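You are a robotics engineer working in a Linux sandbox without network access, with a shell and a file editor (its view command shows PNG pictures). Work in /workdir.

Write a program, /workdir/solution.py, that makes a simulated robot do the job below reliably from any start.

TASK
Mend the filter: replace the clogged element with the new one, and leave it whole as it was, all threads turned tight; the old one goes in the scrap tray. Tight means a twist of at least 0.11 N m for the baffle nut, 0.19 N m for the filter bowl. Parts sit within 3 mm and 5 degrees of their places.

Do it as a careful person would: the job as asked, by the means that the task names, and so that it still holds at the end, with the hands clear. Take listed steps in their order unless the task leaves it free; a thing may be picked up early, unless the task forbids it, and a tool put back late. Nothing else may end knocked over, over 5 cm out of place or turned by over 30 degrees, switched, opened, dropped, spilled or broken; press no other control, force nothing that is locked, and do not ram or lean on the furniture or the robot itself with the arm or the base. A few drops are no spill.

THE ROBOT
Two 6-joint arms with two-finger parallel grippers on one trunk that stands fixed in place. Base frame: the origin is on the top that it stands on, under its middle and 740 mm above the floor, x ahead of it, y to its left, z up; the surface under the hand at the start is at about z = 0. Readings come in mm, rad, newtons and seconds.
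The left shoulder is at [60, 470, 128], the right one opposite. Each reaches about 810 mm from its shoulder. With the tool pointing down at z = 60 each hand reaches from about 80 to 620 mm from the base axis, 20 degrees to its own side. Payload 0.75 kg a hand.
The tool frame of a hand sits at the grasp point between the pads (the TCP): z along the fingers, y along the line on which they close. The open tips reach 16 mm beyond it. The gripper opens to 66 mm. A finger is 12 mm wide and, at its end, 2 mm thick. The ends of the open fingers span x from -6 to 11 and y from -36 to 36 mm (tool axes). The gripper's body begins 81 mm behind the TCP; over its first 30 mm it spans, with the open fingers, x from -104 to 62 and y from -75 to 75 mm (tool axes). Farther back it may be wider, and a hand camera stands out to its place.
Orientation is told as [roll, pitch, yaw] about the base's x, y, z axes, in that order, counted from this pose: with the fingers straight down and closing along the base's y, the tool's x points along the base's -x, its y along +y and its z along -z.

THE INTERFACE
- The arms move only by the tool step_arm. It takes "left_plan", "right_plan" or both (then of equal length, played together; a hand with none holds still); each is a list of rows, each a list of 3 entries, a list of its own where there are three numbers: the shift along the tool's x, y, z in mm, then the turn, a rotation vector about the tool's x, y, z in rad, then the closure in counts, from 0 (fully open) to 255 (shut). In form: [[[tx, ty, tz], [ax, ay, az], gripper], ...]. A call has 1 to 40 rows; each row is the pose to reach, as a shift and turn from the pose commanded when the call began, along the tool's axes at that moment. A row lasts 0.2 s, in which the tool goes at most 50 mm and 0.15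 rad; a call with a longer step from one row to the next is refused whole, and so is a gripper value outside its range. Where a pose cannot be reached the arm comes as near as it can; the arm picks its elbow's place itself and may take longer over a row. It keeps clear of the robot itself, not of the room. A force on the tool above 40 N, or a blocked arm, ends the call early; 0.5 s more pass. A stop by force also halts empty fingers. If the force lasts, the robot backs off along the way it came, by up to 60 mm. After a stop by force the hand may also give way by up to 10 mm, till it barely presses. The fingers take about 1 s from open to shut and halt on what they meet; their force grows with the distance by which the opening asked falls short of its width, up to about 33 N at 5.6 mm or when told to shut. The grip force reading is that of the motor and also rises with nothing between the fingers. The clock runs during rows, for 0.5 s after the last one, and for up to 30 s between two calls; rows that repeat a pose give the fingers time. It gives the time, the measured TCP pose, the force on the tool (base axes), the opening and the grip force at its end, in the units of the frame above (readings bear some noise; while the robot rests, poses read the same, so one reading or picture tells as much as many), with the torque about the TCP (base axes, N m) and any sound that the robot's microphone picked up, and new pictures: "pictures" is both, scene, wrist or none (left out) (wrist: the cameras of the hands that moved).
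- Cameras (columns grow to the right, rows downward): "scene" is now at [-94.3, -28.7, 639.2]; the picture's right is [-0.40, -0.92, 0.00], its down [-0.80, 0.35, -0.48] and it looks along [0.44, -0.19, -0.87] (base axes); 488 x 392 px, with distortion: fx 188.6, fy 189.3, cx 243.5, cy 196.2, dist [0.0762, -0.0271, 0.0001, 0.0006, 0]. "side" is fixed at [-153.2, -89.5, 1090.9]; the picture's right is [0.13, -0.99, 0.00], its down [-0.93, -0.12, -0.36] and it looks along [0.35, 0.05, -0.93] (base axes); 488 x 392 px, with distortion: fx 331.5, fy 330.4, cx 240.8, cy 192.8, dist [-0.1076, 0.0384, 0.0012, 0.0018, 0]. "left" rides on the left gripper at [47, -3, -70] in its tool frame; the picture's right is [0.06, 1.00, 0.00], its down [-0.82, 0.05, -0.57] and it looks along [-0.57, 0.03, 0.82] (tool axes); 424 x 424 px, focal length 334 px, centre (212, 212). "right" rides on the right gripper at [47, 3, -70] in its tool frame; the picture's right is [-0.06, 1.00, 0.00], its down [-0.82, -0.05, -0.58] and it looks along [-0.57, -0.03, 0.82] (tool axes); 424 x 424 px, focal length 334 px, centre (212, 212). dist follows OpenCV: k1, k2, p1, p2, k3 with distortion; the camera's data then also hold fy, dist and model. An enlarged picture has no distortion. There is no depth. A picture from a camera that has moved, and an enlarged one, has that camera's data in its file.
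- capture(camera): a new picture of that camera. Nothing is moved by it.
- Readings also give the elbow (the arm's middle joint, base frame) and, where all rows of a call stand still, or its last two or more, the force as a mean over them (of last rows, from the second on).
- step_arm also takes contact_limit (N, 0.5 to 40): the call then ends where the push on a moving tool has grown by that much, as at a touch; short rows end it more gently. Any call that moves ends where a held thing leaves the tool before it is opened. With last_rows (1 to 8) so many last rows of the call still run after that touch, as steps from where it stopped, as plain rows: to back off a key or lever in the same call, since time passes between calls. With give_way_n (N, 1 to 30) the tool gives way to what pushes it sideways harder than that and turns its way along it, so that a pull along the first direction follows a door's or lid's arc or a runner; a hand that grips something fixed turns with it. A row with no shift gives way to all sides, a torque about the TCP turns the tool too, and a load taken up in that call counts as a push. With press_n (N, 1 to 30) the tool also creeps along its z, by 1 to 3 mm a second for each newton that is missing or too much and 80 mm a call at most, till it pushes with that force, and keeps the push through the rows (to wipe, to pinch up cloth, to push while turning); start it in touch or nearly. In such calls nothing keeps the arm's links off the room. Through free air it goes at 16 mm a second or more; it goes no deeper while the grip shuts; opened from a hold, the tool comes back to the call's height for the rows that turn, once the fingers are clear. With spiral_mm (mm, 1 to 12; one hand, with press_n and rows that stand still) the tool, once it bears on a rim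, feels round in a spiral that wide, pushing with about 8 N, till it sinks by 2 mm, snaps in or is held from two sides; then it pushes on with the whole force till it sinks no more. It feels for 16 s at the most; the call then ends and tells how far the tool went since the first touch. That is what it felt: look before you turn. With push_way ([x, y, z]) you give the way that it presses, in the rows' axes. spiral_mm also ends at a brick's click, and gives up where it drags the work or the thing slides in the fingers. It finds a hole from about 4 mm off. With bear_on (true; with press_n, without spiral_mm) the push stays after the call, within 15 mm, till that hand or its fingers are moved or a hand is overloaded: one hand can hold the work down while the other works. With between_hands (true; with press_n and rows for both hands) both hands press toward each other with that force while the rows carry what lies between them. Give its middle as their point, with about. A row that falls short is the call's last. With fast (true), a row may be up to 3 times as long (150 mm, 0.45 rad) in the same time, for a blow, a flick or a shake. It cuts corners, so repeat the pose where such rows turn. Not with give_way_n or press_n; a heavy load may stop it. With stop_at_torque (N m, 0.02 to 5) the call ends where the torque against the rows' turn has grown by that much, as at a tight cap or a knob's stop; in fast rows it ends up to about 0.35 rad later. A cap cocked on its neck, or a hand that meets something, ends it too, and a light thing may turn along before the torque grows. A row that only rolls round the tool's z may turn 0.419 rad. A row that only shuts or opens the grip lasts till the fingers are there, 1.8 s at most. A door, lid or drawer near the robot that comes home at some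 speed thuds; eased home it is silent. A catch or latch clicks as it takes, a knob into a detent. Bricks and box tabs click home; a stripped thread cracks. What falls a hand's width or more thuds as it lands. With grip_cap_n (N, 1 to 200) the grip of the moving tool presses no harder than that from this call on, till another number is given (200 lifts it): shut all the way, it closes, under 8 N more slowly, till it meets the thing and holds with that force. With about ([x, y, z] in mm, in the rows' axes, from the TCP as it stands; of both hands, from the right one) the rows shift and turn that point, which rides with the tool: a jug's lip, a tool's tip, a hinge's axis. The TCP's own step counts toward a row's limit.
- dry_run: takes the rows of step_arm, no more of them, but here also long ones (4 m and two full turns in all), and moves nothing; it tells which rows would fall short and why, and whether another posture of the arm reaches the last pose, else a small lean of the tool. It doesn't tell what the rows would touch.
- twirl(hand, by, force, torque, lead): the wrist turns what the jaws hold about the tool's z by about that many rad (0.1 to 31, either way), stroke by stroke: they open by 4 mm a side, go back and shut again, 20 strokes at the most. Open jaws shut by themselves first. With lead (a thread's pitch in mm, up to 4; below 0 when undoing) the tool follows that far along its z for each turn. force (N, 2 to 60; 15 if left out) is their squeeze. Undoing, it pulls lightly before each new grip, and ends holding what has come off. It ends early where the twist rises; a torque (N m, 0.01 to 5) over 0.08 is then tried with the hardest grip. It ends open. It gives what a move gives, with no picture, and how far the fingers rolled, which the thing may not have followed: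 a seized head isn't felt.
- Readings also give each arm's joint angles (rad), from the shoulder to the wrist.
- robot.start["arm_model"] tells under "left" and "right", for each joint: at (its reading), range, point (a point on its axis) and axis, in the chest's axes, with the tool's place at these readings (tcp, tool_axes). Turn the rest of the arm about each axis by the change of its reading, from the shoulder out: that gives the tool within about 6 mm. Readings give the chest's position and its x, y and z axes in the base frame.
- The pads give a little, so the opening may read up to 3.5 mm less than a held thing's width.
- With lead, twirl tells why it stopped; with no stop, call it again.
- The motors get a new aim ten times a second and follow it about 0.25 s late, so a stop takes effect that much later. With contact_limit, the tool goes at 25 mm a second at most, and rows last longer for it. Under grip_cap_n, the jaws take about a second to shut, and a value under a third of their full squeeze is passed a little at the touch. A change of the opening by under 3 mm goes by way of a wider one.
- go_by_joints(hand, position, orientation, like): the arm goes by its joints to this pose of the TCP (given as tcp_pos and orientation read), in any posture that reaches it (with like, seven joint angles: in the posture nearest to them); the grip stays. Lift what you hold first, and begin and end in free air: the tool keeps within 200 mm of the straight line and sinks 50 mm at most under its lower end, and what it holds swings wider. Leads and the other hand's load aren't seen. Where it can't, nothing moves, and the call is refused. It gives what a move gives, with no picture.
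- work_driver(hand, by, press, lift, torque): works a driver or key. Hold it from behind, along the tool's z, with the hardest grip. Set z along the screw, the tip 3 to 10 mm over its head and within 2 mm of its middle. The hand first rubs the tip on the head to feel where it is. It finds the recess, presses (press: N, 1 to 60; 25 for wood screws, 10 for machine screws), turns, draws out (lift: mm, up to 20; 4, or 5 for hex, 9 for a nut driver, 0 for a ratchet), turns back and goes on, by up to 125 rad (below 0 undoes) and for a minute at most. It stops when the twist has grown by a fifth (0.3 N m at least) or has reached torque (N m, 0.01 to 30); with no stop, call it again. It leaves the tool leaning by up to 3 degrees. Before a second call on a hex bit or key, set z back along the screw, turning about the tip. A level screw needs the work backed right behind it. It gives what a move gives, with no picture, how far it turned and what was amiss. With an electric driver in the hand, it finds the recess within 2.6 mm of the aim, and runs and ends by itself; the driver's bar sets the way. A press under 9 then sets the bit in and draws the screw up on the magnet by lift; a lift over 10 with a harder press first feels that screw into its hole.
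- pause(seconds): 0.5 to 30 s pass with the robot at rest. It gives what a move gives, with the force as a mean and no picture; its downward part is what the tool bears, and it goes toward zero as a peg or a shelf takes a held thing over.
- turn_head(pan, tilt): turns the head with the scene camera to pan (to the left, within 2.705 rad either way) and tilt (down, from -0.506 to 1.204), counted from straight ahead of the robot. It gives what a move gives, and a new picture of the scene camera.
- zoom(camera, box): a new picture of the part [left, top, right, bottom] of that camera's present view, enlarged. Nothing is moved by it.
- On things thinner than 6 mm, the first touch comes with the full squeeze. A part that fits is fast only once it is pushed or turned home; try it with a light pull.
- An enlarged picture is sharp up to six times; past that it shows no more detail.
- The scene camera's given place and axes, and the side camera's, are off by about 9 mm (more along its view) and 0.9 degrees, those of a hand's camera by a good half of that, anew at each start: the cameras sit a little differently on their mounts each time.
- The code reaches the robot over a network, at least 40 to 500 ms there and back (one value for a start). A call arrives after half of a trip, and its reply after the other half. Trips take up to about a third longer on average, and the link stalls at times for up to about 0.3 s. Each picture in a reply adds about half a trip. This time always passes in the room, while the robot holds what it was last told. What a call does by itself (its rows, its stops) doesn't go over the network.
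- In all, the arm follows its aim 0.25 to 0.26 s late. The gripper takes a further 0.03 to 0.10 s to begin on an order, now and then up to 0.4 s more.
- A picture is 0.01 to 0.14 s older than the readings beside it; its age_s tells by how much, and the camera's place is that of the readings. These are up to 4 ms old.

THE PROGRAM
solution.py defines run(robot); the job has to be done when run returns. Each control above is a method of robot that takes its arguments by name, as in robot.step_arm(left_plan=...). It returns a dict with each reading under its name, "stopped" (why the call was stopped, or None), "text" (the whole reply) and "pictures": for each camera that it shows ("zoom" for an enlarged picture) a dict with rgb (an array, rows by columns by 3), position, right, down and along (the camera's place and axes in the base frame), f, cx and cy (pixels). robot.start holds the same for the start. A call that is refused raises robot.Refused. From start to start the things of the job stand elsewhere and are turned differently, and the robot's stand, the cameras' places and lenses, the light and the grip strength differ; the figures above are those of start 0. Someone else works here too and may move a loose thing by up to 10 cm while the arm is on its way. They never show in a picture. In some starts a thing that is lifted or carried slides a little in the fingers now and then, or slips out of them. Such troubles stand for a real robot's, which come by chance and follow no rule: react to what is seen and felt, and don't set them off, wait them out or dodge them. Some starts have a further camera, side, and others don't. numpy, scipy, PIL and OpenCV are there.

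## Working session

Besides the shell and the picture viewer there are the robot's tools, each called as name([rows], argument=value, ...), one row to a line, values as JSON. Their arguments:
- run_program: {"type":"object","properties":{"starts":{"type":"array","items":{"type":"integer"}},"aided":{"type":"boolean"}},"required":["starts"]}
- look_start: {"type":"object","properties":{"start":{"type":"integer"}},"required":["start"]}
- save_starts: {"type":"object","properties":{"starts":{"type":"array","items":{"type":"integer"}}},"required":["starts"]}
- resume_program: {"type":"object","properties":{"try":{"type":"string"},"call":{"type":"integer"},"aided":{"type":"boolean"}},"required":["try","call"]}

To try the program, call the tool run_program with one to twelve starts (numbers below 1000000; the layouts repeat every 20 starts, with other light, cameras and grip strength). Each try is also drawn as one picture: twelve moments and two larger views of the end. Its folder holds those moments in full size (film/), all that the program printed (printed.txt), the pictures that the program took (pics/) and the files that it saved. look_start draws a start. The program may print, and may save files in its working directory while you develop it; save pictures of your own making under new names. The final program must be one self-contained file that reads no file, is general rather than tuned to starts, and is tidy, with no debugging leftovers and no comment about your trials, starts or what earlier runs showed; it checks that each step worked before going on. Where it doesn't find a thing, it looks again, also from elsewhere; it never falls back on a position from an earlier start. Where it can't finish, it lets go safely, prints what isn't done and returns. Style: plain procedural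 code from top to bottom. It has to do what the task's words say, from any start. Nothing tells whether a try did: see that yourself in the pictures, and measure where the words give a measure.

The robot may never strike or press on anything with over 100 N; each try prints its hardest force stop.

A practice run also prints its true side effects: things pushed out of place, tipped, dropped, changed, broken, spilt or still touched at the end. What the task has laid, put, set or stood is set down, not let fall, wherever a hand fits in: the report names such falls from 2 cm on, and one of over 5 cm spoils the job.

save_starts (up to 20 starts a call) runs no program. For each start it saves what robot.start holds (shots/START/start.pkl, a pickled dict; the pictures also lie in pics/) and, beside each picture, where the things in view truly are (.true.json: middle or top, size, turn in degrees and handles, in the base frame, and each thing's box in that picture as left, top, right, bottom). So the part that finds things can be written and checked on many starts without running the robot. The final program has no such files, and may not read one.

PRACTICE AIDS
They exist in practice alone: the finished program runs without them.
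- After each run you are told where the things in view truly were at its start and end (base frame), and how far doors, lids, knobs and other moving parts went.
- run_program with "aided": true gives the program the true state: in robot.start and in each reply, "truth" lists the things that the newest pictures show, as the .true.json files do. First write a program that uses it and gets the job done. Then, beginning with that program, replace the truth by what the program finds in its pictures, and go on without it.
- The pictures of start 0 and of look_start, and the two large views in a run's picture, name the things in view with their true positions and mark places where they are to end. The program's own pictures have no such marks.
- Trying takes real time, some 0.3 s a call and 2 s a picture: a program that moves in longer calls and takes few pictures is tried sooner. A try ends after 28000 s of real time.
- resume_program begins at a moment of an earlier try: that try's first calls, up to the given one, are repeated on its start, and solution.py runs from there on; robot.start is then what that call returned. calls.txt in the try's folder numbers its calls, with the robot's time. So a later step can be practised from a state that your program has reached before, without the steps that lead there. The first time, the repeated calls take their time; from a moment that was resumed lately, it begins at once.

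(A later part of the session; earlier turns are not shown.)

```bash
cd /workdir && sed -n 1,420p solution.py
```

```text
"""Mend the air filter: bowl off, nut off, clogged element to the scrap tray, new element in, nut and bowl on.

Lengths are in mm, angles in rad. The head camera maps the table. Each arm then calibrates itself and its
camera on the filter's base plate, so that cameras and fingers agree on all places. Parts are found, on the
table and in the fingers, by fitting their outlines.
"""
from itertools import chain, product

import cv2
import numpy as np
from scipy.ndimage import distance_transform_edt, map_coordinates
from scipy.optimize import least_squares
from scipy.spatial.transform import Rotation

# The robot
SIDE = {'left': -1.0, 'right': 1.0}
UP = np.array([0.0, 0.0, 1.0])
POINT_DOWN = np.diag([-1.0, 1.0, -1.0])
UPPER_ARM, FOREARM, HAND_LENGTH, WIDE_OPEN = np.array([59.55, 0.0, 300.0]), 300.0, 199.8, 65.7
# The trunk's pieces, as two ends and a radius.
TRUNK = (((0, 0, 0), (0, 0, 55), 56), ((0, 0, 0), (0, 0, 135), 42), ((0, 0, 135), (-110, 0, 450), 28))
# How far a joint's aim must lie from where the joint is to stop, when it turns back and when it turns forth.
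FRICTION_LEAD = np.array([[-2, -14, -7, -2, -3, -2], [2, 6, 5, 2, 3, 2]]) / 1000
# Spread of what is calibrated: six joint offsets, the camera's shift and turn, the plate's shift and turn.
CALIBRATION_SPREAD = np.array([.015, .015, .015, .05, .05, .05, 3, 3, 7, .006, .006, .006, 15, 15, 1.5, .03])

# The filter
SCREWS = np.array([[a * 43.3, b * 56.3, 9.0] for a in (-1, 1) for b in (-1, 1)])
KNOB = np.array([0.0, 0.0, 141.0])
FILTER_BOXES = ((50, 65, 9), (31, 31, 48), (12, 48, 40), (20, 20, 58), (5, 5, 106))   # half sizes and height
TRAY_BOX, TRAY_FLOOR, PLATE_TOP = (65, 50, 30), 4, 8
# tubes: a part's pieces, as inner radius, outer radius and two heights over its foot; a clear wall has one radius.
# grip: the TCP's height over its foot.  holds: how far from its foot it may be taken when it lies, best first.
# fallen: its tilt and its foot's height in the ways that it can lie.  steady: the tilt from which it rights itself.
# rim, start, home: its foot's height when it misses its seat, when it rests on it, and when it is screwed down.
# tight: the least torque asked, in N m.  match: the least match of its outline that counts as seen.
# tone: the ring (radius, height) on which its colour is read, and the ranges of its warmth and lightness.
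ELEMENT = dict(tubes=[(8.6, 14, 0, 35.7)], height=36, radius=14, width=28, grip=25, holds=[23],
               fallen=[(1.571, 14)], steady=0.55, rim=66, start=58, home=58, match=0.37)
PARTS = {
    'filter bowl': dict(tubes=[(22.3, 27.8, 0, 18), (0, 26.1, 18.1, 18.1), (25.9, 25.9, 19, 70), (0, 4.8, 84, 89.9),
                               (0, 6.4, 90, 95.7), (0, 5.6, 96.9, 96.9)],
                        height=97, radius=28, width=50, grip=55, holds=[55, 64, 9], fallen=[(1.62, 28)], steady=0.47,
                        rim=58, start=54, home=48, pitch=2, tight=0.19,
                        match=0.25, tone=((26, 9), (-0.3, 0.3), (0, 0.75))),
    'baffle nut': dict(tubes=[(3.4, 11.7, 1, 16.8), (11, 17.6, 0, 1.2)], height=17, radius=18, width=25, grip=22,
                       holds=[11], fallen=[(1.9, 16.6), (np.pi, 17)], steady=0.75, rim=106, start=100, home=94,
                       pitch=1, tight=0.11, match=0.37, tone=((8, 12), (-0.3, 0.3), (0, 0.72))),
    'clogged element': dict(ELEMENT, tone=((11.3, 34), (0.3, 3), (0, 1))),
    'new element': dict(ELEMENT, tone=((11.3, 34), (-0.3, 0.3), (0.75, 3))),
}
BOWL, NUT, OLD, NEW = PARTS

# The map of the table
MAP_MIDDLE, MAP_HALF, CELL = np.array([200.0, 0.0, 0.0]), 560, 4
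MAP = MAP_MIDDLE + np.stack(np.meshgrid(*[np.arange(-MAP_HALF, MAP_HALF + 1, CELL)] * 2, 0, indexing='ij'), -1)[:, :, 0]

CLEAR = 178       # the TCP's height at which the fingers pass over the filter
STROKE = 2.8      # how far the wrist rolls between two grips
MOST_LEAN = 0.65  # how far the hand may lean when it sets a part down
SURE = 0.2        # how far a match must pass the least one to end a search

link = {}    # the robot and its latest reply
arms = {}    # per hand: joint angles and aims, calibration, what it holds
table = {}   # where things are


class Mishap(Exception):
    """A step went wrong and may be tried again."""


# ---------------------------------------------------------------- geometry

def turn(vector):
    return cv2.Rodrigues(np.asarray(vector, float))[0]


def turn_vector(R):
    return Rotation.from_matrix(R).as_rotvec()


def flat(angle):
    return np.array([np.cos(angle), np.sin(angle), 0.0])


def length(v):
    return np.linalg.norm(v, axis=-1)


def unit(v):
    return v / (length(v)[..., None] + 1e-9)


def at_height(p, z):
    return np.array([p[0], p[1], z], float)


def down(yaw, lean=0.0):
    """Tool axes with the fingers down and the hand camera facing yaw; with lean the fingers point that way too."""
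    return turn(yaw * UP) @ turn([0, -lean, 0]) @ POINT_DOWN


def ways_up(R):
    """The steps that gain 1 mm of height: straight up, and back along the fingers."""
    return UP, R[:, 2] / R[2, 2]


def shoulder(hand):
    return np.array([60.0, -470 * SIDE[hand], 128.0])


def heading(hand, p):
    d = p - shoulder(hand)
    return np.arctan2(d[1], d[0])


def reach(hand, p):
    return length((p - shoulder(hand))[..., :2])


def forward(hand, q):
    """The tool's place and axes at joint angles q."""
    upper = turn(q[0] * UP) @ turn([0, q[1], 0])
    fore = upper @ turn([0, q[2], 0])
    R = fore @ turn(q[3] * UP) @ turn([0, q[4], 0]) @ turn(q[5] * UP)
    return shoulder(hand) + upper @ UPPER_ARM + FOREARM * fore[:, 2] + HAND_LENGTH * R[:, 2], R


def inverse(hand, p, R):
    """The joint angles for a tool pose; the arm is stretched toward a pose that is too far."""
    x, y, z = wrist = p - HAND_LENGTH * R[:, 2] - shoulder(hand)
    upper, crook = length(UPPER_ARM), np.arctan2(UPPER_ARM[0], UPPER_ARM[2])
    bend = np.arccos(np.clip((wrist @ wrist - upper ** 2 - FOREARM ** 2) / (2 * upper * FOREARM), -1, 0.997))
    waist = np.arctan2(y, x)
    lift = np.arctan2(np.hypot(x, y), z) - np.arctan2(FOREARM * np.sin(bend), upper + FOREARM * np.cos(bend))
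    fore = turn(waist * UP) @ turn([0, lift + bend, 0])
    return np.r_[waist, lift - crook, bend + crook, Rotation.from_matrix(fore.T @ R).as_euler('ZYZ')]


def tool(hand, q=None, cal=None):
    """Where the tool truly is, now or at the joint readings q."""
    cal = arms[hand]['cal'] if cal is None else cal
    p, R = forward(hand, (arms[hand]['q'] if q is None else q) + cal[:6])
    return p + cal[12:15], R


def joints_for(hand, p, R):
    """The joint readings at which the tool truly has this pose."""
    cal = arms[hand]['cal']
    return inverse(hand, p - cal[12:15], R) - cal[:6]


# ---------------------------------------------------------------- moving

def take_reply(reply):
    link['reply'] = reply
    for hand in SIDE:
        R = Rotation.from_euler('xyz', reading(hand, 'orientation')).as_matrix() @ POINT_DOWN
        arms[hand]['q'] = inverse(hand, np.array(reading(hand, 'tcp_pos')), R)


def reading(hand, name):
    return link['reply'][hand + '_' + name]


def bears(hand, force=7):
    """Whether the hand or its load rests on something, with more than this force in N."""
    return reading(hand, 'contact_force')[2] > force


def connect(robot):
    link['robot'] = robot
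    table.clear()
    for hand in SIDE:
        arms[hand] = dict(cal=np.zeros(16), lead=FRICTION_LEAD.copy(), grip=0, part=None)
    take_reply(robot.pause(seconds=0.5))
    for arm in arms.values():
        arm.update(aim=arm['q'].copy(), aim_known=False)


def restate_aim(hand):
    """Rows count from the commanded pose, which a stop leaves unknown: command it outright, in free air."""
    arm = arms[hand]
    if not arm['aim_known']:
        p, R = forward(hand, arm['q'])
        angles = Rotation.from_matrix(R @ POINT_DOWN).as_euler('xyz')
        arm.update(aim=arm['q'].copy(), aim_known=True)
        take_reply(link['robot'].go_by_joints(hand=hand, position=p.tolist(), orientation=angles.tolist(),
                                              like=list(reading(hand, 'joint angles'))))


def play(hand, aims, **options):
    """Send joint aims to an arm. Tells whether it stopped on torque; other stops and a lost part are mishaps."""
    arm, path = arms[hand], []
    for before, aim in zip([arm['aim']] + aims, aims):
        (p0, R0), (p1, R1) = forward(hand, before), forward(hand, aim)
        rows = 1 + int(max(length(p1 - p0) / 44, length(turn_vector(R1 @ R0.T)) / 0.14))
        path += list(np.linspace(before, aim, rows + 1)[1:])
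    stopped, cut_short = None, False
    while path and not cut_short:
        start, axes = forward(hand, arm['aim'])
        poses = [forward(hand, aim) for aim in path[:40]]
        plan = [[(axes.T @ (p - start)).tolist(), turn_vector(axes.T @ R).tolist(), arm['grip']] for p, R in poses]
        take_reply(link['robot'].step_arm(**{hand + '_plan': plan}, **options))
        stopped = link['reply']['stopped']
        cut_short = bool(stopped) or 'out of reach' in link['reply']['text']
        arm['aim'] = (arm['q'] if cut_short else path[:40][-1]).copy()
        arm['aim_known'] &= not cut_short
        path = path[40:]
    part = arm['part']
    if part and reading(hand, 'opening') < 9:
        arm['part'] = None
        if length((tool(hand)[0] - table['filter'])[:2]) < 30:
            table['parts'][part] = (at_height(table['filter'], PARTS[part]['start']), UP)
        raise Mishap(f'the {part} slipped out of the fingers at {tool(hand)[0].round()}')
    if stopped and 'torque' not in stopped:
        raise Mishap(stopped)
    return bool(stopped)


def jaws(hand, opening):
    arms[hand]['grip'] = int(np.clip(round(255 * (1 - opening / WIDE_OPEN)), 0, 255))
    play(hand, [arms[hand]['aim']])


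def nudge(hand, joints, by):
    """Shift the aims of some joints and leave the others as they are."""
    aim = arms[hand]['aim'].copy()
    aim[joints] += by
    play(hand, [aim, aim])


def route(hand, p, R, step, bow):
    """The poses on the way to a pose; the way is straight but for the bow, by which its middle is shifted."""
    start, first = tool(hand)[0], arms[hand]['q']
    change = joints_for(hand, p, R) - first
    rows = 1 + int(max((length(p - start) + 2 * length(bow)) / step, np.abs(change).max() / 0.125))
    for share in np.arange(1, rows + 1) / rows:
        place = start + (p - start) * share + bow * np.sin(np.pi * share)
        swung, axes = tool(hand, first + change * share)   # the wrist's joints turn evenly
        yield place, turn((heading(hand, place) - heading(hand, swung)) * UP) @ axes


def move(hand, p, R, step=30, free=True, bow=0 * UP, **options):
    """Go to a pose, leading each joint by its friction. Moves in free air refine the leads."""
    arm = arms[hand]
    lead, goal, way, aims = arm['lead'], arm['q'], np.zeros(6), []
    for pose in route(hand, p, R, step, bow):
        q = joints_for(hand, *pose)
        turns = np.abs(q - goal) > 0.0015
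        way, goal = np.where(turns, np.sign(q - goal), way), np.where(turns, q, goal)
        aims.append(goal + lead.mean(0) + way * (lead[1] - lead[0]) / 2)
    stopped = play(hand, aims + aims[-1:], **options)
    if free and arm['aim_known'] and not bears(hand):
        short = np.clip(goal - arm['q'], -0.01, 0.01)
        lead += short * np.where(way == [[-1], [1]], 0.4, [0.25, 0, 0, 0.3, 0.25, 0.3])
    return stopped


def go(hand, p, R, step=30, within=1.2):
    """Go to a pose and correct what friction leaves."""
    for _ in range(5):
        restate_aim(hand)
        move(hand, p, R, step)
        at, axes = tool(hand)
        if bears(hand, 15) or max(length((at - p) * [1, 1, 0.7]), length(turn_vector(R @ axes.T)) / 0.015) < within:
            break
    if length(at - p) > 4 * within:
        raise Mishap(f'the {hand} hand did not get to its place')


def centre(hand, point, target):
    """Bring a point that rides with the tool over a target, by the wrist alone: its steps are the finest."""
    for _ in range(10):
        poses = [tool(hand, arms[hand]['q'] + d) for d in (0, 0.001 * np.eye(6)[3], 0.001 * np.eye(6)[4])]
        at, *shifted = [(p + R @ point)[:2] for p, R in poses]
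        if length(target[:2] - at) < 0.4:
            break
        by = 0.001 * np.linalg.solve((shifted - at).T, target[:2] - at)
        nudge(hand, [3, 4], np.clip(0.8 * by, -0.01, 0.01))


def touch_down(hand):
    """Sink by the shoulder alone, which keeps the way straight, until the load bears on something."""
    step = 1.6 / reach(hand, tool(hand)[0])
    for _ in range(20):
        z = tool(hand)[0][2]
        nudge(hand, 1, step)
        if bears(hand) and tool(hand)[0][2] > z - 0.7:
            return


def ease(hand):
    """Stop pressing."""
    arm = arms[hand]
    play(hand, [arm['q'] + arm['lead'].mean(0)])


def rise(hand):
    """Go up into free air, straight or else back along the fingers. Fingers shut on no known load open first."""
    if arms[hand]['grip'] == 255 and not arms[hand]['part']:
        jaws(hand, WIDE_OPEN)
    for way in ways_up(tool(hand)[1]):
        p, R = tool(hand)
        if p[2] < safe_height(hand) - 6:
            move(hand, p + (safe_height(hand) - p[2]) * way, R, 10, free=False)
    restate_aim(hand)


def safe_height(hand):
    """The TCP's height for travelling; the bowl needs more room, for it may slide far down."""
    return CLEAR + 34 * (arms[hand]['part'] == BOWL)


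def travel(hand, p, R):
    """Rise, and go to the place above a pose, round whatever is known to be in the way."""
    park('left' if hand == 'right' else 'right')
    rise(hand)
    above = at_height(p, max(p[2], safe_height(hand)))
    if 'clutter' in table and length(above - tool(hand)[0]) > 120:
        move(hand, above, R, bow=best_bow(hand, above, R))
    go(hand, above, R, within=4)


def come_near(hand, p, R):
    """Travel to where the fingers point at a pose, so that the hand camera sees the place."""
    travel(hand, p + (safe_height(hand) - p[2]) * ways_up(R)[1], R)


def park(hand):
    """Take a hand out of the way and out of the head camera's view."""
    home = np.array([260.0, -430 * SIDE[hand], 315.0])
    if length(tool(hand)[0] - home) > 50:
        rise(hand)
        ahead = heading(hand, tool(hand)[0])
        move(hand, at_height(shoulder(hand), 315) + min(reach(hand, tool(hand)[0]), 300) * flat(ahead), down(ahead))
        move(hand, home, down(heading(hand, home)))


# ---------------------------------------------------------------- cameras

def camera_axes(cam):
    return np.array([cam['right'], cam['down'], cam['along']]).T


def placed(cam, p, R):
    return dict(cam, position=p, right=R[:, 0], down=R[:, 1], along=R[:, 2])


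def project(cam, points):
    """Columns and rows of points in a picture."""
    d = (np.asarray(points, float) - cam['position']) @ camera_axes(cam)
    x, y = (d[..., k] / np.maximum(d[..., 2], 1) for k in (0, 1))
    if 'dist' in cam:
        r2 = np.minimum(x * x + y * y, 3)
        gain = 1 + cam['dist'][0] * r2 + cam['dist'][1] * r2 * r2
        x, y = x * gain, y * gain
    return np.array([cam['cx'] + cam['f'] * x, cam['cy'] + cam.get('fy', cam['f']) * y])


def in_view(cam, p):
    pixel = project(cam, p)
    return pixel.min() > 7 and (pixel + 7 < cam['rgb'].shape[1::-1]).all()


def plan_view(cam, middle, half, z, scale):
    """The picture laid on the level z: rows run along x, columns along y, scale pixels to the mm."""
    steps = np.arange(-half, half + 1e-6, 1 / scale)
    x, y = np.meshgrid(middle[0] + steps, middle[1] + steps, indexing='ij')
    u, v = project(cam, np.stack([x, y, np.full_like(x, z)], -1)).astype(np.float32)
    return cv2.remap(cam['rgb'], u, v, cv2.INTER_CUBIC).astype(np.float32)


def shrunk(cam, scale):
    rgb = cv2.resize(cam['rgb'], None, fx=scale, fy=scale, interpolation=cv2.INTER_AREA)
    cx, cy = ((cam[name] + 0.5) * scale - 0.5 for name in ('cx', 'cy'))
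    return placed(dict(rgb=rgb, f=cam['f'] * scale, cx=cx, cy=cy), cam['position'], camera_axes(cam))


def head_view(p, times):
    """An enlarged picture of the head camera around a place."""
    cam = table['head']
    size = np.array(cam['rgb'].shape[1::-1])
    box = np.round(size / times)
    corner = np.clip(np.round(project(cam, p) - box / 2), 0, size - box)
    return link['robot'].zoom(camera='scene', box=[int(v) for v in (*corner, *(corner + box))])['pictures']['zoom']


def camera_mount(hand, cal):
    s = SIDE[hand]
    axes = np.array([[-s * 0.0597, 0.9982, 0], [-0.8167, -s * 0.0488, -0.5751], [-0.574, -s * 0.0344, 0.8181]]).T
    return np.array([47.2, s * 2.8, -70.2]) + cal[6:9], turn(cal[9:12]) @ turn(turn_vector(axes))


def hand_camera(hand, picture, q=None, cal=None):
    """A hand camera's picture with the place where the camera truly is."""
    cal = arms[hand]['cal'] if cal is None else cal
    p, R = tool(hand, q, cal)
    offset, axes = camera_mount(hand, cal)
    return placed(picture, p + R @ offset, R @ axes)


def hand_view(hand):
    return hand_camera(hand, link['robot'].capture(camera=hand)['pictures'][hand])


# ---------------------------------------------------------------- calibration on the base plate

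def ring_match(image, inner, outer, scale):
    """How much each pixel's surroundings look like a bright ring."""
    half = int(round((outer + 1.8) * scale))
    steps = np.arange(-half, half + 1) / scale
    radius = np.hypot(*np.meshgrid(steps, steps))
    ring = np.clip(outer + 0.5 - radius, 0, 1) * np.clip(radius - inner + 0.5, 0, 1)
    ring = cv2.GaussianBlur(ring.astype(np.float32), (0, 0), 0.8)
    return np.pad(cv2.matchTemplate(image, ring, cv2.TM_CCOEFF_NORMED), half)


def summit(a, b, c):
    return np.clip((a - c) / (2 * (a - 2 * b + c) - 1e-9), -1, 1)
```

run_program(starts=[460,461,462,463,464,465,466,467,468,469,470,471], aided=false)

```text
start 460: the program ran to its end; ended at 1219 s after 596 calls; force stops 0; side effects: none; picture: runs/031_start460/film.png
truly, at the start (base frame, mm): new element middle [55.0, -61.0, 18.0], turned -86.0 degrees; baffle nut middle [164.0, 0.0, 102.0], turned -90.0 degrees; filter bowl middle [164.0, 0.0, 97.0], turned -90.0 degrees; clogged element middle [164.0, 0.0, 76.0], turned -90.0 degrees; scrap tray top [156.0, -215.0, 4.0], turned -65.0 degrees; leaflet holder middle [479.0, 540.0, 107.0], turned -90.0 degrees; scrap tray middle [156.0, -215.0, 15.0], turned -65.0 degrees
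truly, at the end (base frame, mm): new element middle [164.0, -1.0, 76.0], turned -117.0 degrees; baffle nut middle [164.0, 0.0, 102.0], turned 174.0 degrees; filter bowl middle [164.0, 0.0, 97.0], turned 101.0 degrees; clogged element middle [150.0, -215.0, 22.0], turned -98.0 degrees; scrap tray top [156.0, -215.0, 4.0], turned -65.0 degrees; leaflet holder middle [479.0, 540.0, 107.0], turned -90.0 degrees; scrap tray middle [156.0, -215.0, 15.0], turned -65.0 degrees
The filter is mended.

start 461: the program ran to its end; ended at 992 s after 511 calls; force stops 0; side effects: none; picture: runs/031_start461/film.png
truly, at the start (base frame, mm): new element middle [120.0, 47.0, 18.0], turned -176.0 degrees; baffle nut middle [214.0, 0.0, 102.0], turned -90.0 degrees; filter bowl middle [214.0, 0.0, 97.0], turned -90.0 degrees; clogged element middle [214.0, 0.0, 76.0], turned -90.0 degrees; scrap tray top [202.0, -191.0, 4.0], turned -102.0 degrees; leaflet middle [454.0, 4.0, 133.0], turned -92.0 degrees; scrap tray middle [202.0, -191.0, 15.0], turned -102.0 degrees
truly, at the end (base frame, mm): new element middle [214.0, 0.0, 76.0], turned 175.0 degrees; baffle nut middle [214.0, 0.0, 102.0], turned -84.0 degrees; filter bowl middle [214.0, 0.0, 97.0], turned -99.0 degrees; clogged element middle [204.0, -184.0, 22.0], turned -99.0 degrees; scrap tray top [202.0, -191.0, 4.0], turned -102.0 degrees; leaflet holder middle [529.0, 540.0, 107.0], turned -90.0 degrees; scrap tray middle [202.0, -191.0, 15.0], turned -102.0 degrees
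The filter is mended.

start 462: the program ran to its end; ended at 1124 s after 615 calls; force stops 0; side effects: none; picture: runs/031_start462/film.png
truly, at the start (base frame, mm): new element middle [282.0, 200.0, 18.0], turned 68.0 degrees; baffle nut middle [314.0, 0.0, 102.0], turned -90.0 degrees; filter bowl middle [314.0, 0.0, 97.0], turned -90.0 degrees; clogged element middle [314.0, 0.0, 76.0], turned -90.0 degrees; scrap tray top [199.0, -111.0, 4.0], turned -84.0 degrees; scrap tray middle [199.0, -111.0, 15.0], turned -84.0 degrees; leaflet middle [502.0, 47.0, 133.0], turned -96.0 degrees
truly, at the end (base frame, mm): new element middle [314.0, 0.0, 76.0], turned 56.0 degrees; baffle nut middle [314.0, 0.0, 102.0], turned -58.0 degrees; filter bowl middle [314.0, 0.0, 97.0], turned -167.0 degrees; clogged element middle [198.0, -111.0, 22.0], turned -83.0 degrees; scrap tray top [199.0, -111.0, 4.0], turned -84.0 degrees; scrap tray middle [199.0, -111.0, 15.0], turned -84.0 degrees
The filter is mended.

start 463: the program ran to its end; ended at 1119 s after 548 calls; force stops 0; side effects: none; picture: runs/031_start463/film.png
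truly, at the start (base frame, mm): new element middle [258.0, -80.0, 18.0], turned 20.0 degrees; baffle nut middle [264.0, 0.0, 102.0], turned -90.0 degrees; filter bowl middle [264.0, 0.0, 97.0], turned -90.0 degrees; clogged element middle [264.0, 0.0, 76.0], turned -90.0 degrees; scrap tray top [157.0, -151.0, 4.0], turned -101.0 degrees; leaflet middle [492.0, 115.0, 133.0], turned -92.0 degrees; scrap tray middle [157.0, -151.0, 15.0], turned -101.0 degrees
truly, at the end (base frame, mm): new element middle [264.0, 0.0, 76.0], turned -6.0 degrees; baffle nut middle [264.0, 0.0, 102.0], turned -74.0 degrees; filter bowl middle [264.0, 0.0, 97.0], turned -90.0 degrees; clogged element middle [161.0, -150.0, 22.0], turned -84.0 degrees; scrap tray top [157.0, -150.0, 4.0], turned -101.0 degrees; leaflet holder middle [579.0, 540.0, 107.0], turned -90.0 degrees; scrap tray middle [157.0, -150.0, 15.0], turned -101.0 degrees; leaflet middle [492.0, 115.0, 133.0], turned -92.0 degrees
Mishap: the baffle nut slipped out of the fingers at [111. 118.  57.].
The filter is mended.

start 464: the program ran to its end; ended at 1051 s after 527 calls; force stops 0; side effects: none; picture: runs/031_start464/film.png
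truly, at the start (base frame, mm): new element middle [243.0, 206.0, 18.0], turned 44.0 degrees; baffle nut middle [164.0, 0.0, 102.0], turned -90.0 degrees; filter bowl middle [164.0, 0.0, 97.0], turned -90.0 degrees; clogged element middle [164.0, 0.0, 76.0], turned -90.0 degrees; scrap tray top [189.0, -168.0, 4.0], turned -62.0 degrees; leaflet middle [435.0, -88.0, 133.0], turned -103.0 degrees; scrap tray middle [189.0, -168.0, 15.0], turned -62.0 degrees; leaflet holder middle [479.0, 540.0, 107.0], turned -90.0 degrees
truly, at the end (base frame, mm): new element middle [164.0, 0.0, 76.0], turned 21.0 degrees; baffle nut middle [164.0, 0.0, 102.0], turned -44.0 degrees; filter bowl middle [164.0, 0.0, 97.0], turned -62.0 degrees; clogged element middle [187.0, -171.0, 22.0], turned -100.0 degrees; scrap tray top [189.0, -168.0, 4.0], turned -62.0 degrees; leaflet holder middle [479.0, 540.0, 107.0], turned -90.0 degrees; scrap tray middle [189.0, -168.0, 15.0], turned -62.0 degrees; leaflet middle [435.0, -88.0, 133.0], turned -103.0 degrees
The filter is mended.

start 465: the program ran to its end; ended at 1194 s after 590 calls; force stops 0; side effects: none; picture: runs/031_start465/film.png
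truly, at the start (base frame, mm): new element middle [103.0, 216.0, 18.0], turned 40.0 degrees; baffle nut middle [214.0, 50.0, 102.0], turned -90.0 degrees; filter bowl middle [214.0, 50.0, 97.0], turned -90.0 degrees; clogged element middle [214.0, 50.0, 76.0], turned -90.0 degrees; scrap tray top [175.0, -211.0, 4.0], turned -117.0 degrees; leaflet middle [391.0, 152.0, 133.0], turned -91.0 degrees; scrap tray middle [175.0, -211.0, 15.0], turned -117.0 degrees
truly, at the end (base frame, mm): new element middle [214.0, 50.0, 76.0], turned 52.0 degrees; baffle nut middle [214.0, 50.0, 102.0], turned -75.0 degrees; filter bowl middle [214.0, 50.0, 97.0], turned -83.0 degrees; clogged element middle [177.0, -208.0, 22.0], turned -44.0 degrees; scrap tray top [175.0, -211.0, 4.0], turned -117.0 degrees; leaflet middle [391.0, 152.0, 133.0], turned -91.0 degrees; leaflet holder middle [529.0, 590.0, 107.0], turned -90.0 degrees; scrap tray middle [175.0, -211.0, 15.0], turned -117.0 degrees
The filter is mended.

start 466: the program ran to its end; ended at 1174 s after 517 calls; force stops 0; side effects: none; picture: runs/031_start466/film.png
truly, at the start (base frame, mm): new element middle [236.0, 188.0, 18.0], turned -132.0 degrees; baffle nut middle [164.0, 100.0, 102.0], turned -90.0 degrees; filter bowl middle [164.0, 100.0, 97.0], turned -90.0 degrees; clogged element middle [164.0, 100.0, 76.0], turned -90.0 degrees; scrap tray top [203.0, -96.0, 4.0], turned -102.0 degrees; leaflet holder middle [479.0, 640.0, 107.0], turned -90.0 degrees; leaflet middle [478.0, 28.0, 133.0], turned -88.0 degrees
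truly, at the end (base frame, mm): new element middle [164.0, 100.0, 76.0], turned -131.0 degrees; baffle nut middle [164.0, 100.0, 102.0], turned 15.0 degrees; filter bowl middle [164.0, 100.0, 97.0], turned -61.0 degrees; clogged element middle [202.0, -96.0, 22.0], turned -100.0 degrees; scrap tray top [203.0, -96.0, 4.0], turned -102.0 degrees; leaflet holder middle [479.0, 640.0, 107.0], turned -90.0 degrees
Mishap: the baffle nut slipped out of the fingers at [272. 334.  96.].
The filter is mended.

start 467: the program ran to its end; ended at 1092 s after 491 calls; force stops 0; side effects: none; picture: runs/031_start467/film.png
truly, at the start (base frame, mm): new element middle [215.0, 288.0, 18.0], turned 112.0 degrees; baffle nut middle [214.0, 50.0, 102.0], turned -90.0 degrees; filter bowl middle [214.0, 50.0, 97.0], turned -90.0 degrees; clogged element middle [214.0, 50.0, 76.0], turned -90.0 degrees; scrap tray top [216.0, -198.0, 4.0], turned -91.0 degrees; leaflet middle [412.0, 125.0, 133.0], turned -94.0 degrees; scrap tray middle [216.0, -198.0, 15.0], turned -91.0 degrees
truly, at the end (base frame, mm): new element middle [214.0, 50.0, 76.0], turned 93.0 degrees; baffle nut middle [214.0, 50.0, 102.0], turned -57.0 degrees; filter bowl middle [214.0, 50.0, 97.0], turned -59.0 degrees; clogged element middle [216.0, -202.0, 22.0], turned -105.0 degrees; scrap tray top [216.0, -198.0, 4.0], turned -91.0 degrees; leaflet holder middle [529.0, 590.0, 107.0], turned -90.0 degrees; scrap tray middle [216.0, -198.0, 15.0], turned -91.0 degrees; leaflet middle [412.0, 125.0, 133.0], turned -94.0 degrees
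The filter is mended.

start 468: the program ran to its end; ended at 1017 s after 526 calls; force stops 0; side effects: none; picture: runs/031_start468/film.png
truly, at the start (base frame, mm): new element middle [269.0, 251.0, 18.0], turned 131.0 degrees; baffle nut middle [214.0, 50.0, 102.0], turned -90.0 degrees; filter bowl middle [214.0, 50.0, 97.0], turned -90.0 degrees; clogged element middle [214.0, 50.0, 76.0], turned -90.0 degrees; scrap tray top [227.0, -111.0, 4.0], turned -94.0 degrees; leaflet middle [453.0, 89.0, 133.0], turned -104.0 degrees; scrap tray middle [227.0, -111.0, 15.0], turned -94.0 degrees
truly, at the end (base frame, mm): new element middle [214.0, 50.0, 76.0], turned 92.0 degrees; baffle nut middle [214.0, 50.0, 102.0], turned -36.0 degrees; filter bowl middle [214.0, 50.0, 97.0], turned -54.0 degrees; clogged element middle [222.0, -112.0, 22.0], turned -99.0 degrees; scrap tray top [227.0, -111.0, 4.0], turned -94.0 degrees; leaflet holder middle [529.0, 590.0, 107.0], turned -90.0 degrees; scrap tray middle [227.0, -111.0, 15.0], turned -94.0 degrees
Mishap: the baffle nut slipped out of the fingers at [213.  76. 174.].
The filter is mended.

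start 469: the program ran to its end; ended at 1167 s after 575 calls; force stops 0; side effects: none; picture: runs/031_start469/film.png
truly, at the start (base frame, mm): new element middle [332.0, 8.0, 18.0], turned 41.0 degrees; baffle nut middle [264.0, 0.0, 102.0], turned -90.0 degrees; filter bowl middle [264.0, 0.0, 97.0], turned -90.0 degrees; clogged element middle [264.0, 0.0, 76.0], turned -90.0 degrees; scrap tray top [357.0, -202.0, 4.0], turned -85.0 degrees; scrap tray middle [357.0, -202.0, 15.0], turned -85.0 degrees; leaflet middle [538.0, 133.0, 133.0], turned -77.0 degrees
truly, at the end (base frame, mm): new element middle [264.0, 0.0, 76.0], turned 172.0 degrees; baffle nut middle [264.0, 0.0, 102.0], turned -149.0 degrees; filter bowl middle [264.0, 0.0, 97.0], turned -65.0 degrees; clogged element middle [359.0, -200.0, 22.0], turned -123.0 degrees; scrap tray top [357.0, -202.0, 4.0], turned -85.0 degrees; scrap tray middle [357.0, -202.0, 15.0], turned -85.0 degrees; leaflet holder middle [579.0, 540.0, 107.0], turned -90.0 degrees
The filter is mended.

start 470: the program ran to its end; ended at 974 s after 495 calls; force stops 0; side effects: none; picture: runs/031_start470/film.png
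truly, at the start (base frame, mm): new element middle [98.0, -11.0, 18.0], turned -76.0 degrees; baffle nut middle [214.0, 50.0, 102.0], turned -90.0 degrees; filter bowl middle [214.0, 50.0, 97.0], turned -90.0 degrees; clogged element middle [214.0, 50.0, 76.0], turned -90.0 degrees; scrap tray top [214.0, -124.0, 4.0], turned -122.0 degrees; leaflet middle [476.0, 144.0, 133.0], turned -102.0 degrees; scrap tray middle [214.0, -124.0, 15.0], turned -122.0 degrees
truly, at the end (base frame, mm): new element middle [214.0, 50.0, 76.0], turned -9.0 degrees; baffle nut middle [214.0, 50.0, 102.0], turned -38.0 degrees; filter bowl middle [214.0, 50.0, 97.0], turned -63.0 degrees; clogged element middle [217.0, -124.0, 22.0], turned -99.0 degrees; scrap tray top [214.0, -124.0, 4.0], turned -122.0 degrees; leaflet holder middle [529.0, 590.0, 107.0], turned -90.0 degrees; scrap tray middle [214.0, -124.0, 15.0], turned -122.0 degrees; leaflet middle [476.0, 144.0, 133.0], turned -102.0 degrees
The filter is mended.

start 471: the program ran to its end; ended at 1204 s after 508 calls; force stops 0; side effects: none; picture: runs/031_start471/film.png
truly, at the start (base frame, mm): new element middle [223.0, 170.0, 18.0], turned -97.0 degrees; baffle nut middle [164.0, 50.0, 102.0], turned -90.0 degrees; filter bowl middle [164.0, 50.0, 97.0], turned -90.0 degrees; clogged element middle [164.0, 50.0, 76.0], turned -90.0 degrees; scrap tray top [261.0, -206.0, 4.0], turned -88.0 degrees; leaflet middle [443.0, 90.0, 133.0], turned -91.0 degrees; scrap tray middle [261.0, -206.0, 15.0], turned -88.0 degrees
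truly, at the end (base frame, mm): new element middle [164.0, 50.0, 76.0], turned -111.0 degrees; baffle nut middle [164.0, 50.0, 102.0], turned -64.0 degrees; filter bowl middle [164.0, 50.0, 97.0], turned 90.0 degrees; clogged element middle [256.0, -203.0, 22.0], turned -114.0 degrees; scrap tray top [261.0, -206.0, 4.0], turned -88.0 degrees; leaflet holder middle [479.0, 590.0, 107.0], turned -90.0 degrees; scrap tray middle [261.0, -206.0, 15.0], turned -88.0 degrees
Mishap: the filter bowl is no longer at [ 88. 211.   0.].
The filter is mended.
```

View /workdir/runs/031_start468/film.png

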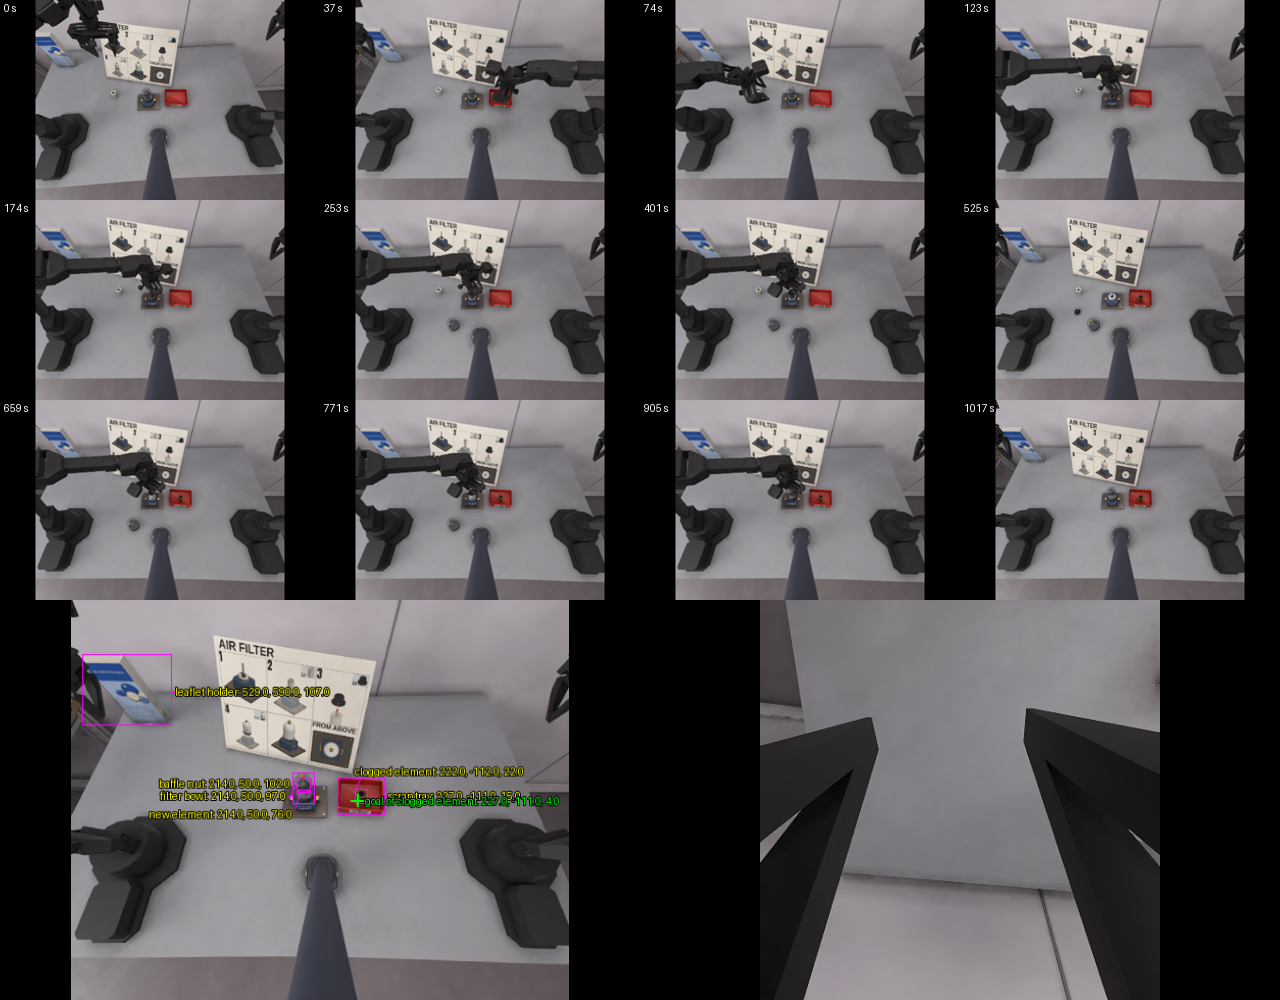

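run_program(starts=[472,473,474,475,476,477,478,479,480,481,482,483], aided=false)

```text
start 472: the program ran to its end; ended at 1101 s after 489 calls; force stops 0; side effects: none; picture: runs/032_start472/film.png
truly, at the start (base frame, mm): new element middle [102.0, 50.0, 18.0], turned 33.0 degrees; baffle nut middle [214.0, 100.0, 102.0], turned -90.0 degrees; filter bowl middle [214.0, 100.0, 97.0], turned -90.0 degrees; clogged element middle [214.0, 100.0, 76.0], turned -90.0 degrees; scrap tray top [189.0, -96.0, 4.0], turned -93.0 degrees; leaflet middle [435.0, -6.0, 133.0], turned -94.0 degrees; scrap tray middle [189.0, -96.0, 15.0], turned -93.0 degrees
truly, at the end (base frame, mm): new element middle [214.0, 100.0, 76.0], turned -21.0 degrees; baffle nut middle [214.0, 100.0, 102.0], turned -34.0 degrees; filter bowl middle [214.0, 100.0, 97.0], turned -94.0 degrees; clogged element middle [186.0, -98.0, 22.0], turned -94.0 degrees; scrap tray top [189.0, -95.0, 4.0], turned -93.0 degrees; leaflet holder middle [529.0, 640.0, 107.0], turned -90.0 degrees
The filter is mended.

start 473: the program ran to its end; ended at 1159 s after 510 calls; force stops 0; side effects: none; picture: runs/032_start473/film.png
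truly, at the start (base frame, mm): new element middle [184.0, 29.0, 18.0], turned -113.0 degrees; baffle nut middle [164.0, -50.0, 102.0], turned -90.0 degrees; filter bowl middle [164.0, -50.0, 97.0], turned -90.0 degrees; clogged element middle [164.0, -50.0, 76.0], turned -90.0 degrees; scrap tray top [155.0, -203.0, 4.0], turned -83.0 degrees; leaflet holder middle [479.0, 490.0, 107.0], turned -90.0 degrees; scrap tray middle [155.0, -203.0, 15.0], turned -83.0 degrees; leaflet middle [373.0, 49.0, 133.0], turned -101.0 degrees
truly, at the end (base frame, mm): new element middle [164.0, -50.0, 76.0], turned -100.0 degrees; baffle nut middle [164.0, -50.0, 102.0], turned 151.0 degrees; filter bowl middle [164.0, -50.0, 97.0], turned 158.0 degrees; clogged element middle [155.0, -205.0, 22.0], turned -96.0 degrees; scrap tray top [155.0, -203.0, 4.0], turned -83.0 degrees; leaflet holder middle [479.0, 490.0, 107.0], turned -90.0 degrees; scrap tray middle [155.0, -203.0, 15.0], turned -83.0 degrees
The filter is mended.

start 474: the program ran to its end; ended at 1095 s after 514 calls; force stops 0; side effects: none; picture: runs/032_start474/film.png
truly, at the start (base frame, mm): new element middle [120.0, 171.0, 18.0], turned 155.0 degrees; baffle nut middle [214.0, 50.0, 102.0], turned -90.0 degrees; filter bowl middle [214.0, 50.0, 97.0], turned -90.0 degrees; clogged element middle [214.0, 50.0, 76.0], turned -90.0 degrees; scrap tray top [145.0, -203.0, 4.0], turned -89.0 degrees; leaflet middle [388.0, -10.0, 133.0], turned -92.0 degrees; scrap tray middle [145.0, -203.0, 15.0], turned -89.0 degrees
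truly, at the end (base frame, mm): new element middle [214.0, 50.0, 76.0], turned 162.0 degrees; baffle nut middle [214.0, 50.0, 102.0], turned -100.0 degrees; filter bowl middle [214.0, 50.0, 97.0], turned -105.0 degrees; clogged element middle [139.0, -195.0, 22.0], turned -91.0 degrees; scrap tray top [145.0, -203.0, 4.0], turned -89.0 degrees; leaflet holder middle [529.0, 590.0, 107.0], turned -90.0 degrees; scrap tray middle [145.0, -203.0, 15.0], turned -89.0 degrees
The filter is mended.

start 475: the program ran to its end; ended at 1055 s after 540 calls; force stops 0; side effects: none; picture: runs/032_start475/film.png
truly, at the start (base frame, mm): new element middle [343.0, -41.0, 18.0], turned -132.0 degrees; baffle nut middle [314.0, 50.0, 102.0], turned -90.0 degrees; filter bowl middle [314.0, 50.0, 97.0], turned -90.0 degrees; clogged element middle [314.0, 50.0, 76.0], turned -90.0 degrees; scrap tray top [223.0, -119.0, 4.0], turned -109.0 degrees; scrap tray middle [223.0, -119.0, 15.0], turned -109.0 degrees; leaflet middle [546.0, 68.0, 133.0], turned -79.0 degrees
truly, at the end (base frame, mm): new element middle [314.0, 50.0, 76.0], turned -129.0 degrees; baffle nut middle [314.0, 50.0, 102.0], turned -72.0 degrees; filter bowl middle [314.0, 50.0, 97.0], turned -94.0 degrees; clogged element middle [226.0, -118.0, 22.0], turned -87.0 degrees; scrap tray top [223.0, -119.0, 4.0], turned -109.0 degrees; scrap tray middle [223.0, -119.0, 15.0], turned -109.0 degrees
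Mishap: the baffle nut slipped out of the fingers at [287. 223.  55.].
The filter is mended.

start 476: the program ran to its end; ended at 1426 s after 600 calls; force stops 2, the hardest at 54 N; side effects: none; picture: runs/032_start476/film.png
truly, at the start (base frame, mm): new element middle [140.0, 172.0, 18.0], turned 130.0 degrees; baffle nut middle [264.0, 100.0, 102.0], turned -90.0 degrees; filter bowl middle [264.0, 100.0, 97.0], turned -90.0 degrees; clogged element middle [264.0, 100.0, 76.0], turned -90.0 degrees; scrap tray top [251.0, -140.0, 4.0], turned -69.0 degrees; scrap tray middle [251.0, -140.0, 15.0], turned -69.0 degrees; leaflet middle [532.0, 125.0, 133.0], turned -93.0 degrees
truly, at the end (base frame, mm): new element middle [264.0, 100.0, 76.0], turned 144.0 degrees; baffle nut middle [264.0, 100.0, 102.0], turned -95.0 degrees; filter bowl middle [264.0, 100.0, 97.0], turned -93.0 degrees; clogged element middle [250.0, -140.0, 22.0], turned -101.0 degrees; scrap tray top [251.0, -139.0, 4.0], turned -69.0 degrees; scrap tray middle [251.0, -139.0, 15.0], turned -69.0 degrees; leaflet holder middle [579.0, 640.0, 107.0], turned -90.0 degrees
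Mishap: the filter bowl slipped out of the fingers at [255. 110. 208.].
Mishap: stopped in row 16 (left hand): the force on the tool passed its limit at 54 N (the readings are from after the stop); the commanded pose is now the measured one.
Mishap: the filter bowl slipped out of the fingers at [258. 109. 191.].
Mishap: stopped in row 15 (left hand): the force on the tool passed its limit at 40 N (the readings are from after the stop); the commanded pose is now the measured one.
Mishap: the filter bowl slipped out of the fingers at [254. 285. 212.].
The filter is mended.

start 477: the program ran to its end; ended at 1016 s after 506 calls; force stops 0; side effects: none; picture: runs/032_start477/film.png
truly, at the start (base frame, mm): new element middle [228.0, 137.0, 18.0], turned 126.0 degrees; baffle nut middle [214.0, 50.0, 102.0], turned -90.0 degrees; filter bowl middle [214.0, 50.0, 97.0], turned -90.0 degrees; clogged element middle [214.0, 50.0, 76.0], turned -90.0 degrees; scrap tray top [204.0, -157.0, 4.0], turned -121.0 degrees; scrap tray middle [204.0, -157.0, 15.0], turned -121.0 degrees; leaflet middle [512.0, 15.0, 133.0], turned -91.0 degrees
truly, at the end (base frame, mm): new element middle [214.0, 50.0, 76.0], turned 121.0 degrees; baffle nut middle [214.0, 50.0, 102.0], turned -48.0 degrees; filter bowl middle [214.0, 50.0, 97.0], turned -125.0 degrees; clogged element middle [204.0, -158.0, 22.0], turned -100.0 degrees; scrap tray top [204.0, -157.0, 4.0], turned -121.0 degrees; leaflet holder middle [529.0, 590.0, 107.0], turned -90.0 degrees; scrap tray middle [204.0, -157.0, 15.0], turned -121.0 degrees
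The filter is mended.

start 478: the program ran to its end; ended at 1008 s after 488 calls; force stops 0; side effects: none; picture: runs/032_start478/film.png
truly, at the start (base frame, mm): new element middle [225.0, 200.0, 18.0], turned -154.0 degrees; baffle nut middle [264.0, 100.0, 102.0], turned -90.0 degrees; filter bowl middle [264.0, 100.0, 97.0], turned -90.0 degrees; clogged element middle [264.0, 100.0, 76.0], turned -90.0 degrees; scrap tray top [137.0, -101.0, 4.0], turned -118.0 degrees; leaflet holder middle [579.0, 640.0, 107.0], turned -90.0 degrees; leaflet middle [456.0, 30.0, 133.0], turned -87.0 degrees
truly, at the end (base frame, mm): new element middle [264.0, 100.0, 76.0], turned -173.0 degrees; baffle nut middle [264.0, 100.0, 102.0], turned -94.0 degrees; filter bowl middle [264.0, 100.0, 97.0], turned -58.0 degrees; clogged element middle [143.0, -101.0, 22.0], turned -83.0 degrees; scrap tray top [137.0, -101.0, 4.0], turned -117.0 degrees; leaflet holder middle [579.0, 640.0, 107.0], turned -90.0 degrees
The filter is mended.

start 479: the program ran to its end; ended at 1165 s after 513 calls; force stops 0; side effects: none; picture: runs/032_start479/film.png
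truly, at the start (base frame, mm): new element middle [176.0, 140.0, 18.0], turned 46.0 degrees; baffle nut middle [164.0, 0.0, 102.0], turned -90.0 degrees; filter bowl middle [164.0, 0.0, 97.0], turned -90.0 degrees; clogged element middle [164.0, 0.0, 76.0], turned -90.0 degrees; scrap tray top [115.0, -166.0, 4.0], turned -68.0 degrees; leaflet middle [354.0, -32.0, 133.0], turned -95.0 degrees; scrap tray middle [115.0, -166.0, 15.0], turned -68.0 degrees
truly, at the end (base frame, mm): new element middle [164.0, 0.0, 76.0], turned 39.0 degrees; baffle nut middle [164.0, 0.0, 102.0], turned -105.0 degrees; filter bowl middle [164.0, 0.0, 97.0], turned -115.0 degrees; clogged element middle [114.0, -169.0, 22.0], turned -88.0 degrees; scrap tray top [115.0, -166.0, 4.0], turned -68.0 degrees; leaflet holder middle [479.0, 540.0, 107.0], turned -90.0 degrees; scrap tray middle [115.0, -166.0, 15.0], turned -68.0 degrees
The filter is mended.

start 480: the program ran to its end; ended at 1059 s after 520 calls; force stops 0; side effects: none; picture: runs/032_start480/film.png
truly, at the start (base frame, mm): new element middle [55.0, -61.0, 18.0], turned -86.0 degrees; baffle nut middle [164.0, 0.0, 102.0], turned -90.0 degrees; filter bowl middle [164.0, 0.0, 97.0], turned -90.0 degrees; clogged element middle [164.0, 0.0, 76.0], turned -90.0 degrees; scrap tray top [156.0, -215.0, 4.0], turned -65.0 degrees; leaflet holder middle [479.0, 540.0, 107.0], turned -90.0 degrees; scrap tray middle [156.0, -215.0, 15.0], turned -65.0 degrees
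truly, at the end (base frame, mm): new element middle [164.0, 0.0, 76.0], turned -118.0 degrees; baffle nut middle [164.0, 0.0, 102.0], turned -178.0 degrees; filter bowl middle [164.0, 0.0, 97.0], turned 137.0 degrees; clogged element middle [148.0, -217.0, 22.0], turned -96.0 degrees; scrap tray top [157.0, -215.0, 4.0], turned -65.0 degrees; leaflet holder middle [479.0, 540.0, 107.0], turned -90.0 degrees; scrap tray middle [157.0, -215.0, 15.0], turned -65.0 degrees
The filter is mended.

start 481: the program ran to its end; ended at 1229 s after 579 calls; force stops 0; side effects: none; picture: runs/032_start481/film.png
truly, at the start (base frame, mm): new element middle [120.0, 47.0, 18.0], turned -176.0 degrees; baffle nut middle [214.0, 0.0, 102.0], turned -90.0 degrees; filter bowl middle [214.0, 0.0, 97.0], turned -90.0 degrees; clogged element middle [214.0, 0.0, 76.0], turned -90.0 degrees; scrap tray top [202.0, -191.0, 4.0], turned -102.0 degrees; leaflet middle [454.0, 4.0, 133.0], turned -92.0 degrees; scrap tray middle [202.0, -191.0, 15.0], turned -102.0 degrees
truly, at the end (base frame, mm): new element middle [214.0, 0.0, 76.0], turned 172.0 degrees; baffle nut middle [214.0, 0.0, 102.0], turned -46.0 degrees; filter bowl middle [214.0, 0.0, 97.0], turned -71.0 degrees; clogged element middle [202.0, -193.0, 22.0], turned -100.0 degrees; scrap tray top [202.0, -191.0, 4.0], turned -102.0 degrees; leaflet holder middle [529.0, 540.0, 107.0], turned -90.0 degrees; scrap tray middle [202.0, -191.0, 15.0], turned -102.0 degrees
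Mishap: the left camera did not see the base plate well.
Mishap: the filter bowl is no longer at [223. 170.   0.].
The filter is mended.

start 482: the program ran to its end; ended at 1073 s after 555 calls; force stops 0; side effects: none; picture: runs/032_start482/film.png
truly, at the start (base frame, mm): new element middle [282.0, 200.0, 18.0], turned 68.0 degrees; baffle nut middle [314.0, 0.0, 102.0], turned -90.0 degrees; filter bowl middle [314.0, 0.0, 97.0], turned -90.0 degrees; clogged element middle [314.0, 0.0, 76.0], turned -90.0 degrees; scrap tray top [199.0, -111.0, 4.0], turned -84.0 degrees; scrap tray middle [199.0, -111.0, 15.0], turned -84.0 degrees; leaflet middle [502.0, 47.0, 133.0], turned -96.0 degrees
truly, at the end (base frame, mm): new element middle [314.0, 0.0, 76.0], turned 57.0 degrees; baffle nut middle [314.0, 0.0, 102.0], turned -166.0 degrees; filter bowl middle [314.0, 0.0, 97.0], turned 150.0 degrees; clogged element middle [198.0, -111.0, 22.0], turned -82.0 degrees; scrap tray top [199.0, -111.0, 4.0], turned -84.0 degrees; leaflet holder middle [629.0, 540.0, 107.0], turned -90.0 degrees; scrap tray middle [199.0, -111.0, 15.0], turned -84.0 degrees
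The filter is mended.

start 483: the program ran to its end; ended at 1101 s after 561 calls; force stops 0; side effects: none; picture: runs/032_start483/film.png
truly, at the start (base frame, mm): new element middle [258.0, -80.0, 18.0], turned 20.0 degrees; baffle nut middle [264.0, 0.0, 102.0], turned -90.0 degrees; filter bowl middle [264.0, 0.0, 97.0], turned -90.0 degrees; clogged element middle [264.0, 0.0, 76.0], turned -90.0 degrees; scrap tray top [157.0, -151.0, 4.0], turned -101.0 degrees; leaflet holder middle [579.0, 540.0, 107.0], turned -90.0 degrees; scrap tray middle [157.0, -151.0, 15.0], turned -101.0 degrees; leaflet middle [492.0, 115.0, 133.0], turned -92.0 degrees
truly, at the end (base frame, mm): new element middle [264.0, -1.0, 76.0], turned 6.0 degrees; baffle nut middle [264.0, 0.0, 102.0], turned -36.0 degrees; filter bowl middle [264.0, 0.0, 97.0], turned -67.0 degrees; clogged element middle [156.0, -151.0, 22.0], turned -85.0 degrees; scrap tray top [157.0, -150.0, 4.0], turned -101.0 degrees; leaflet holder middle [579.0, 540.0, 107.0], turned -90.0 degrees; scrap tray middle [157.0, -150.0, 15.0], turned -101.0 degrees; leaflet middle [492.0, 115.0, 133.0], turned -92.0 degrees
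The filter is mended.
```

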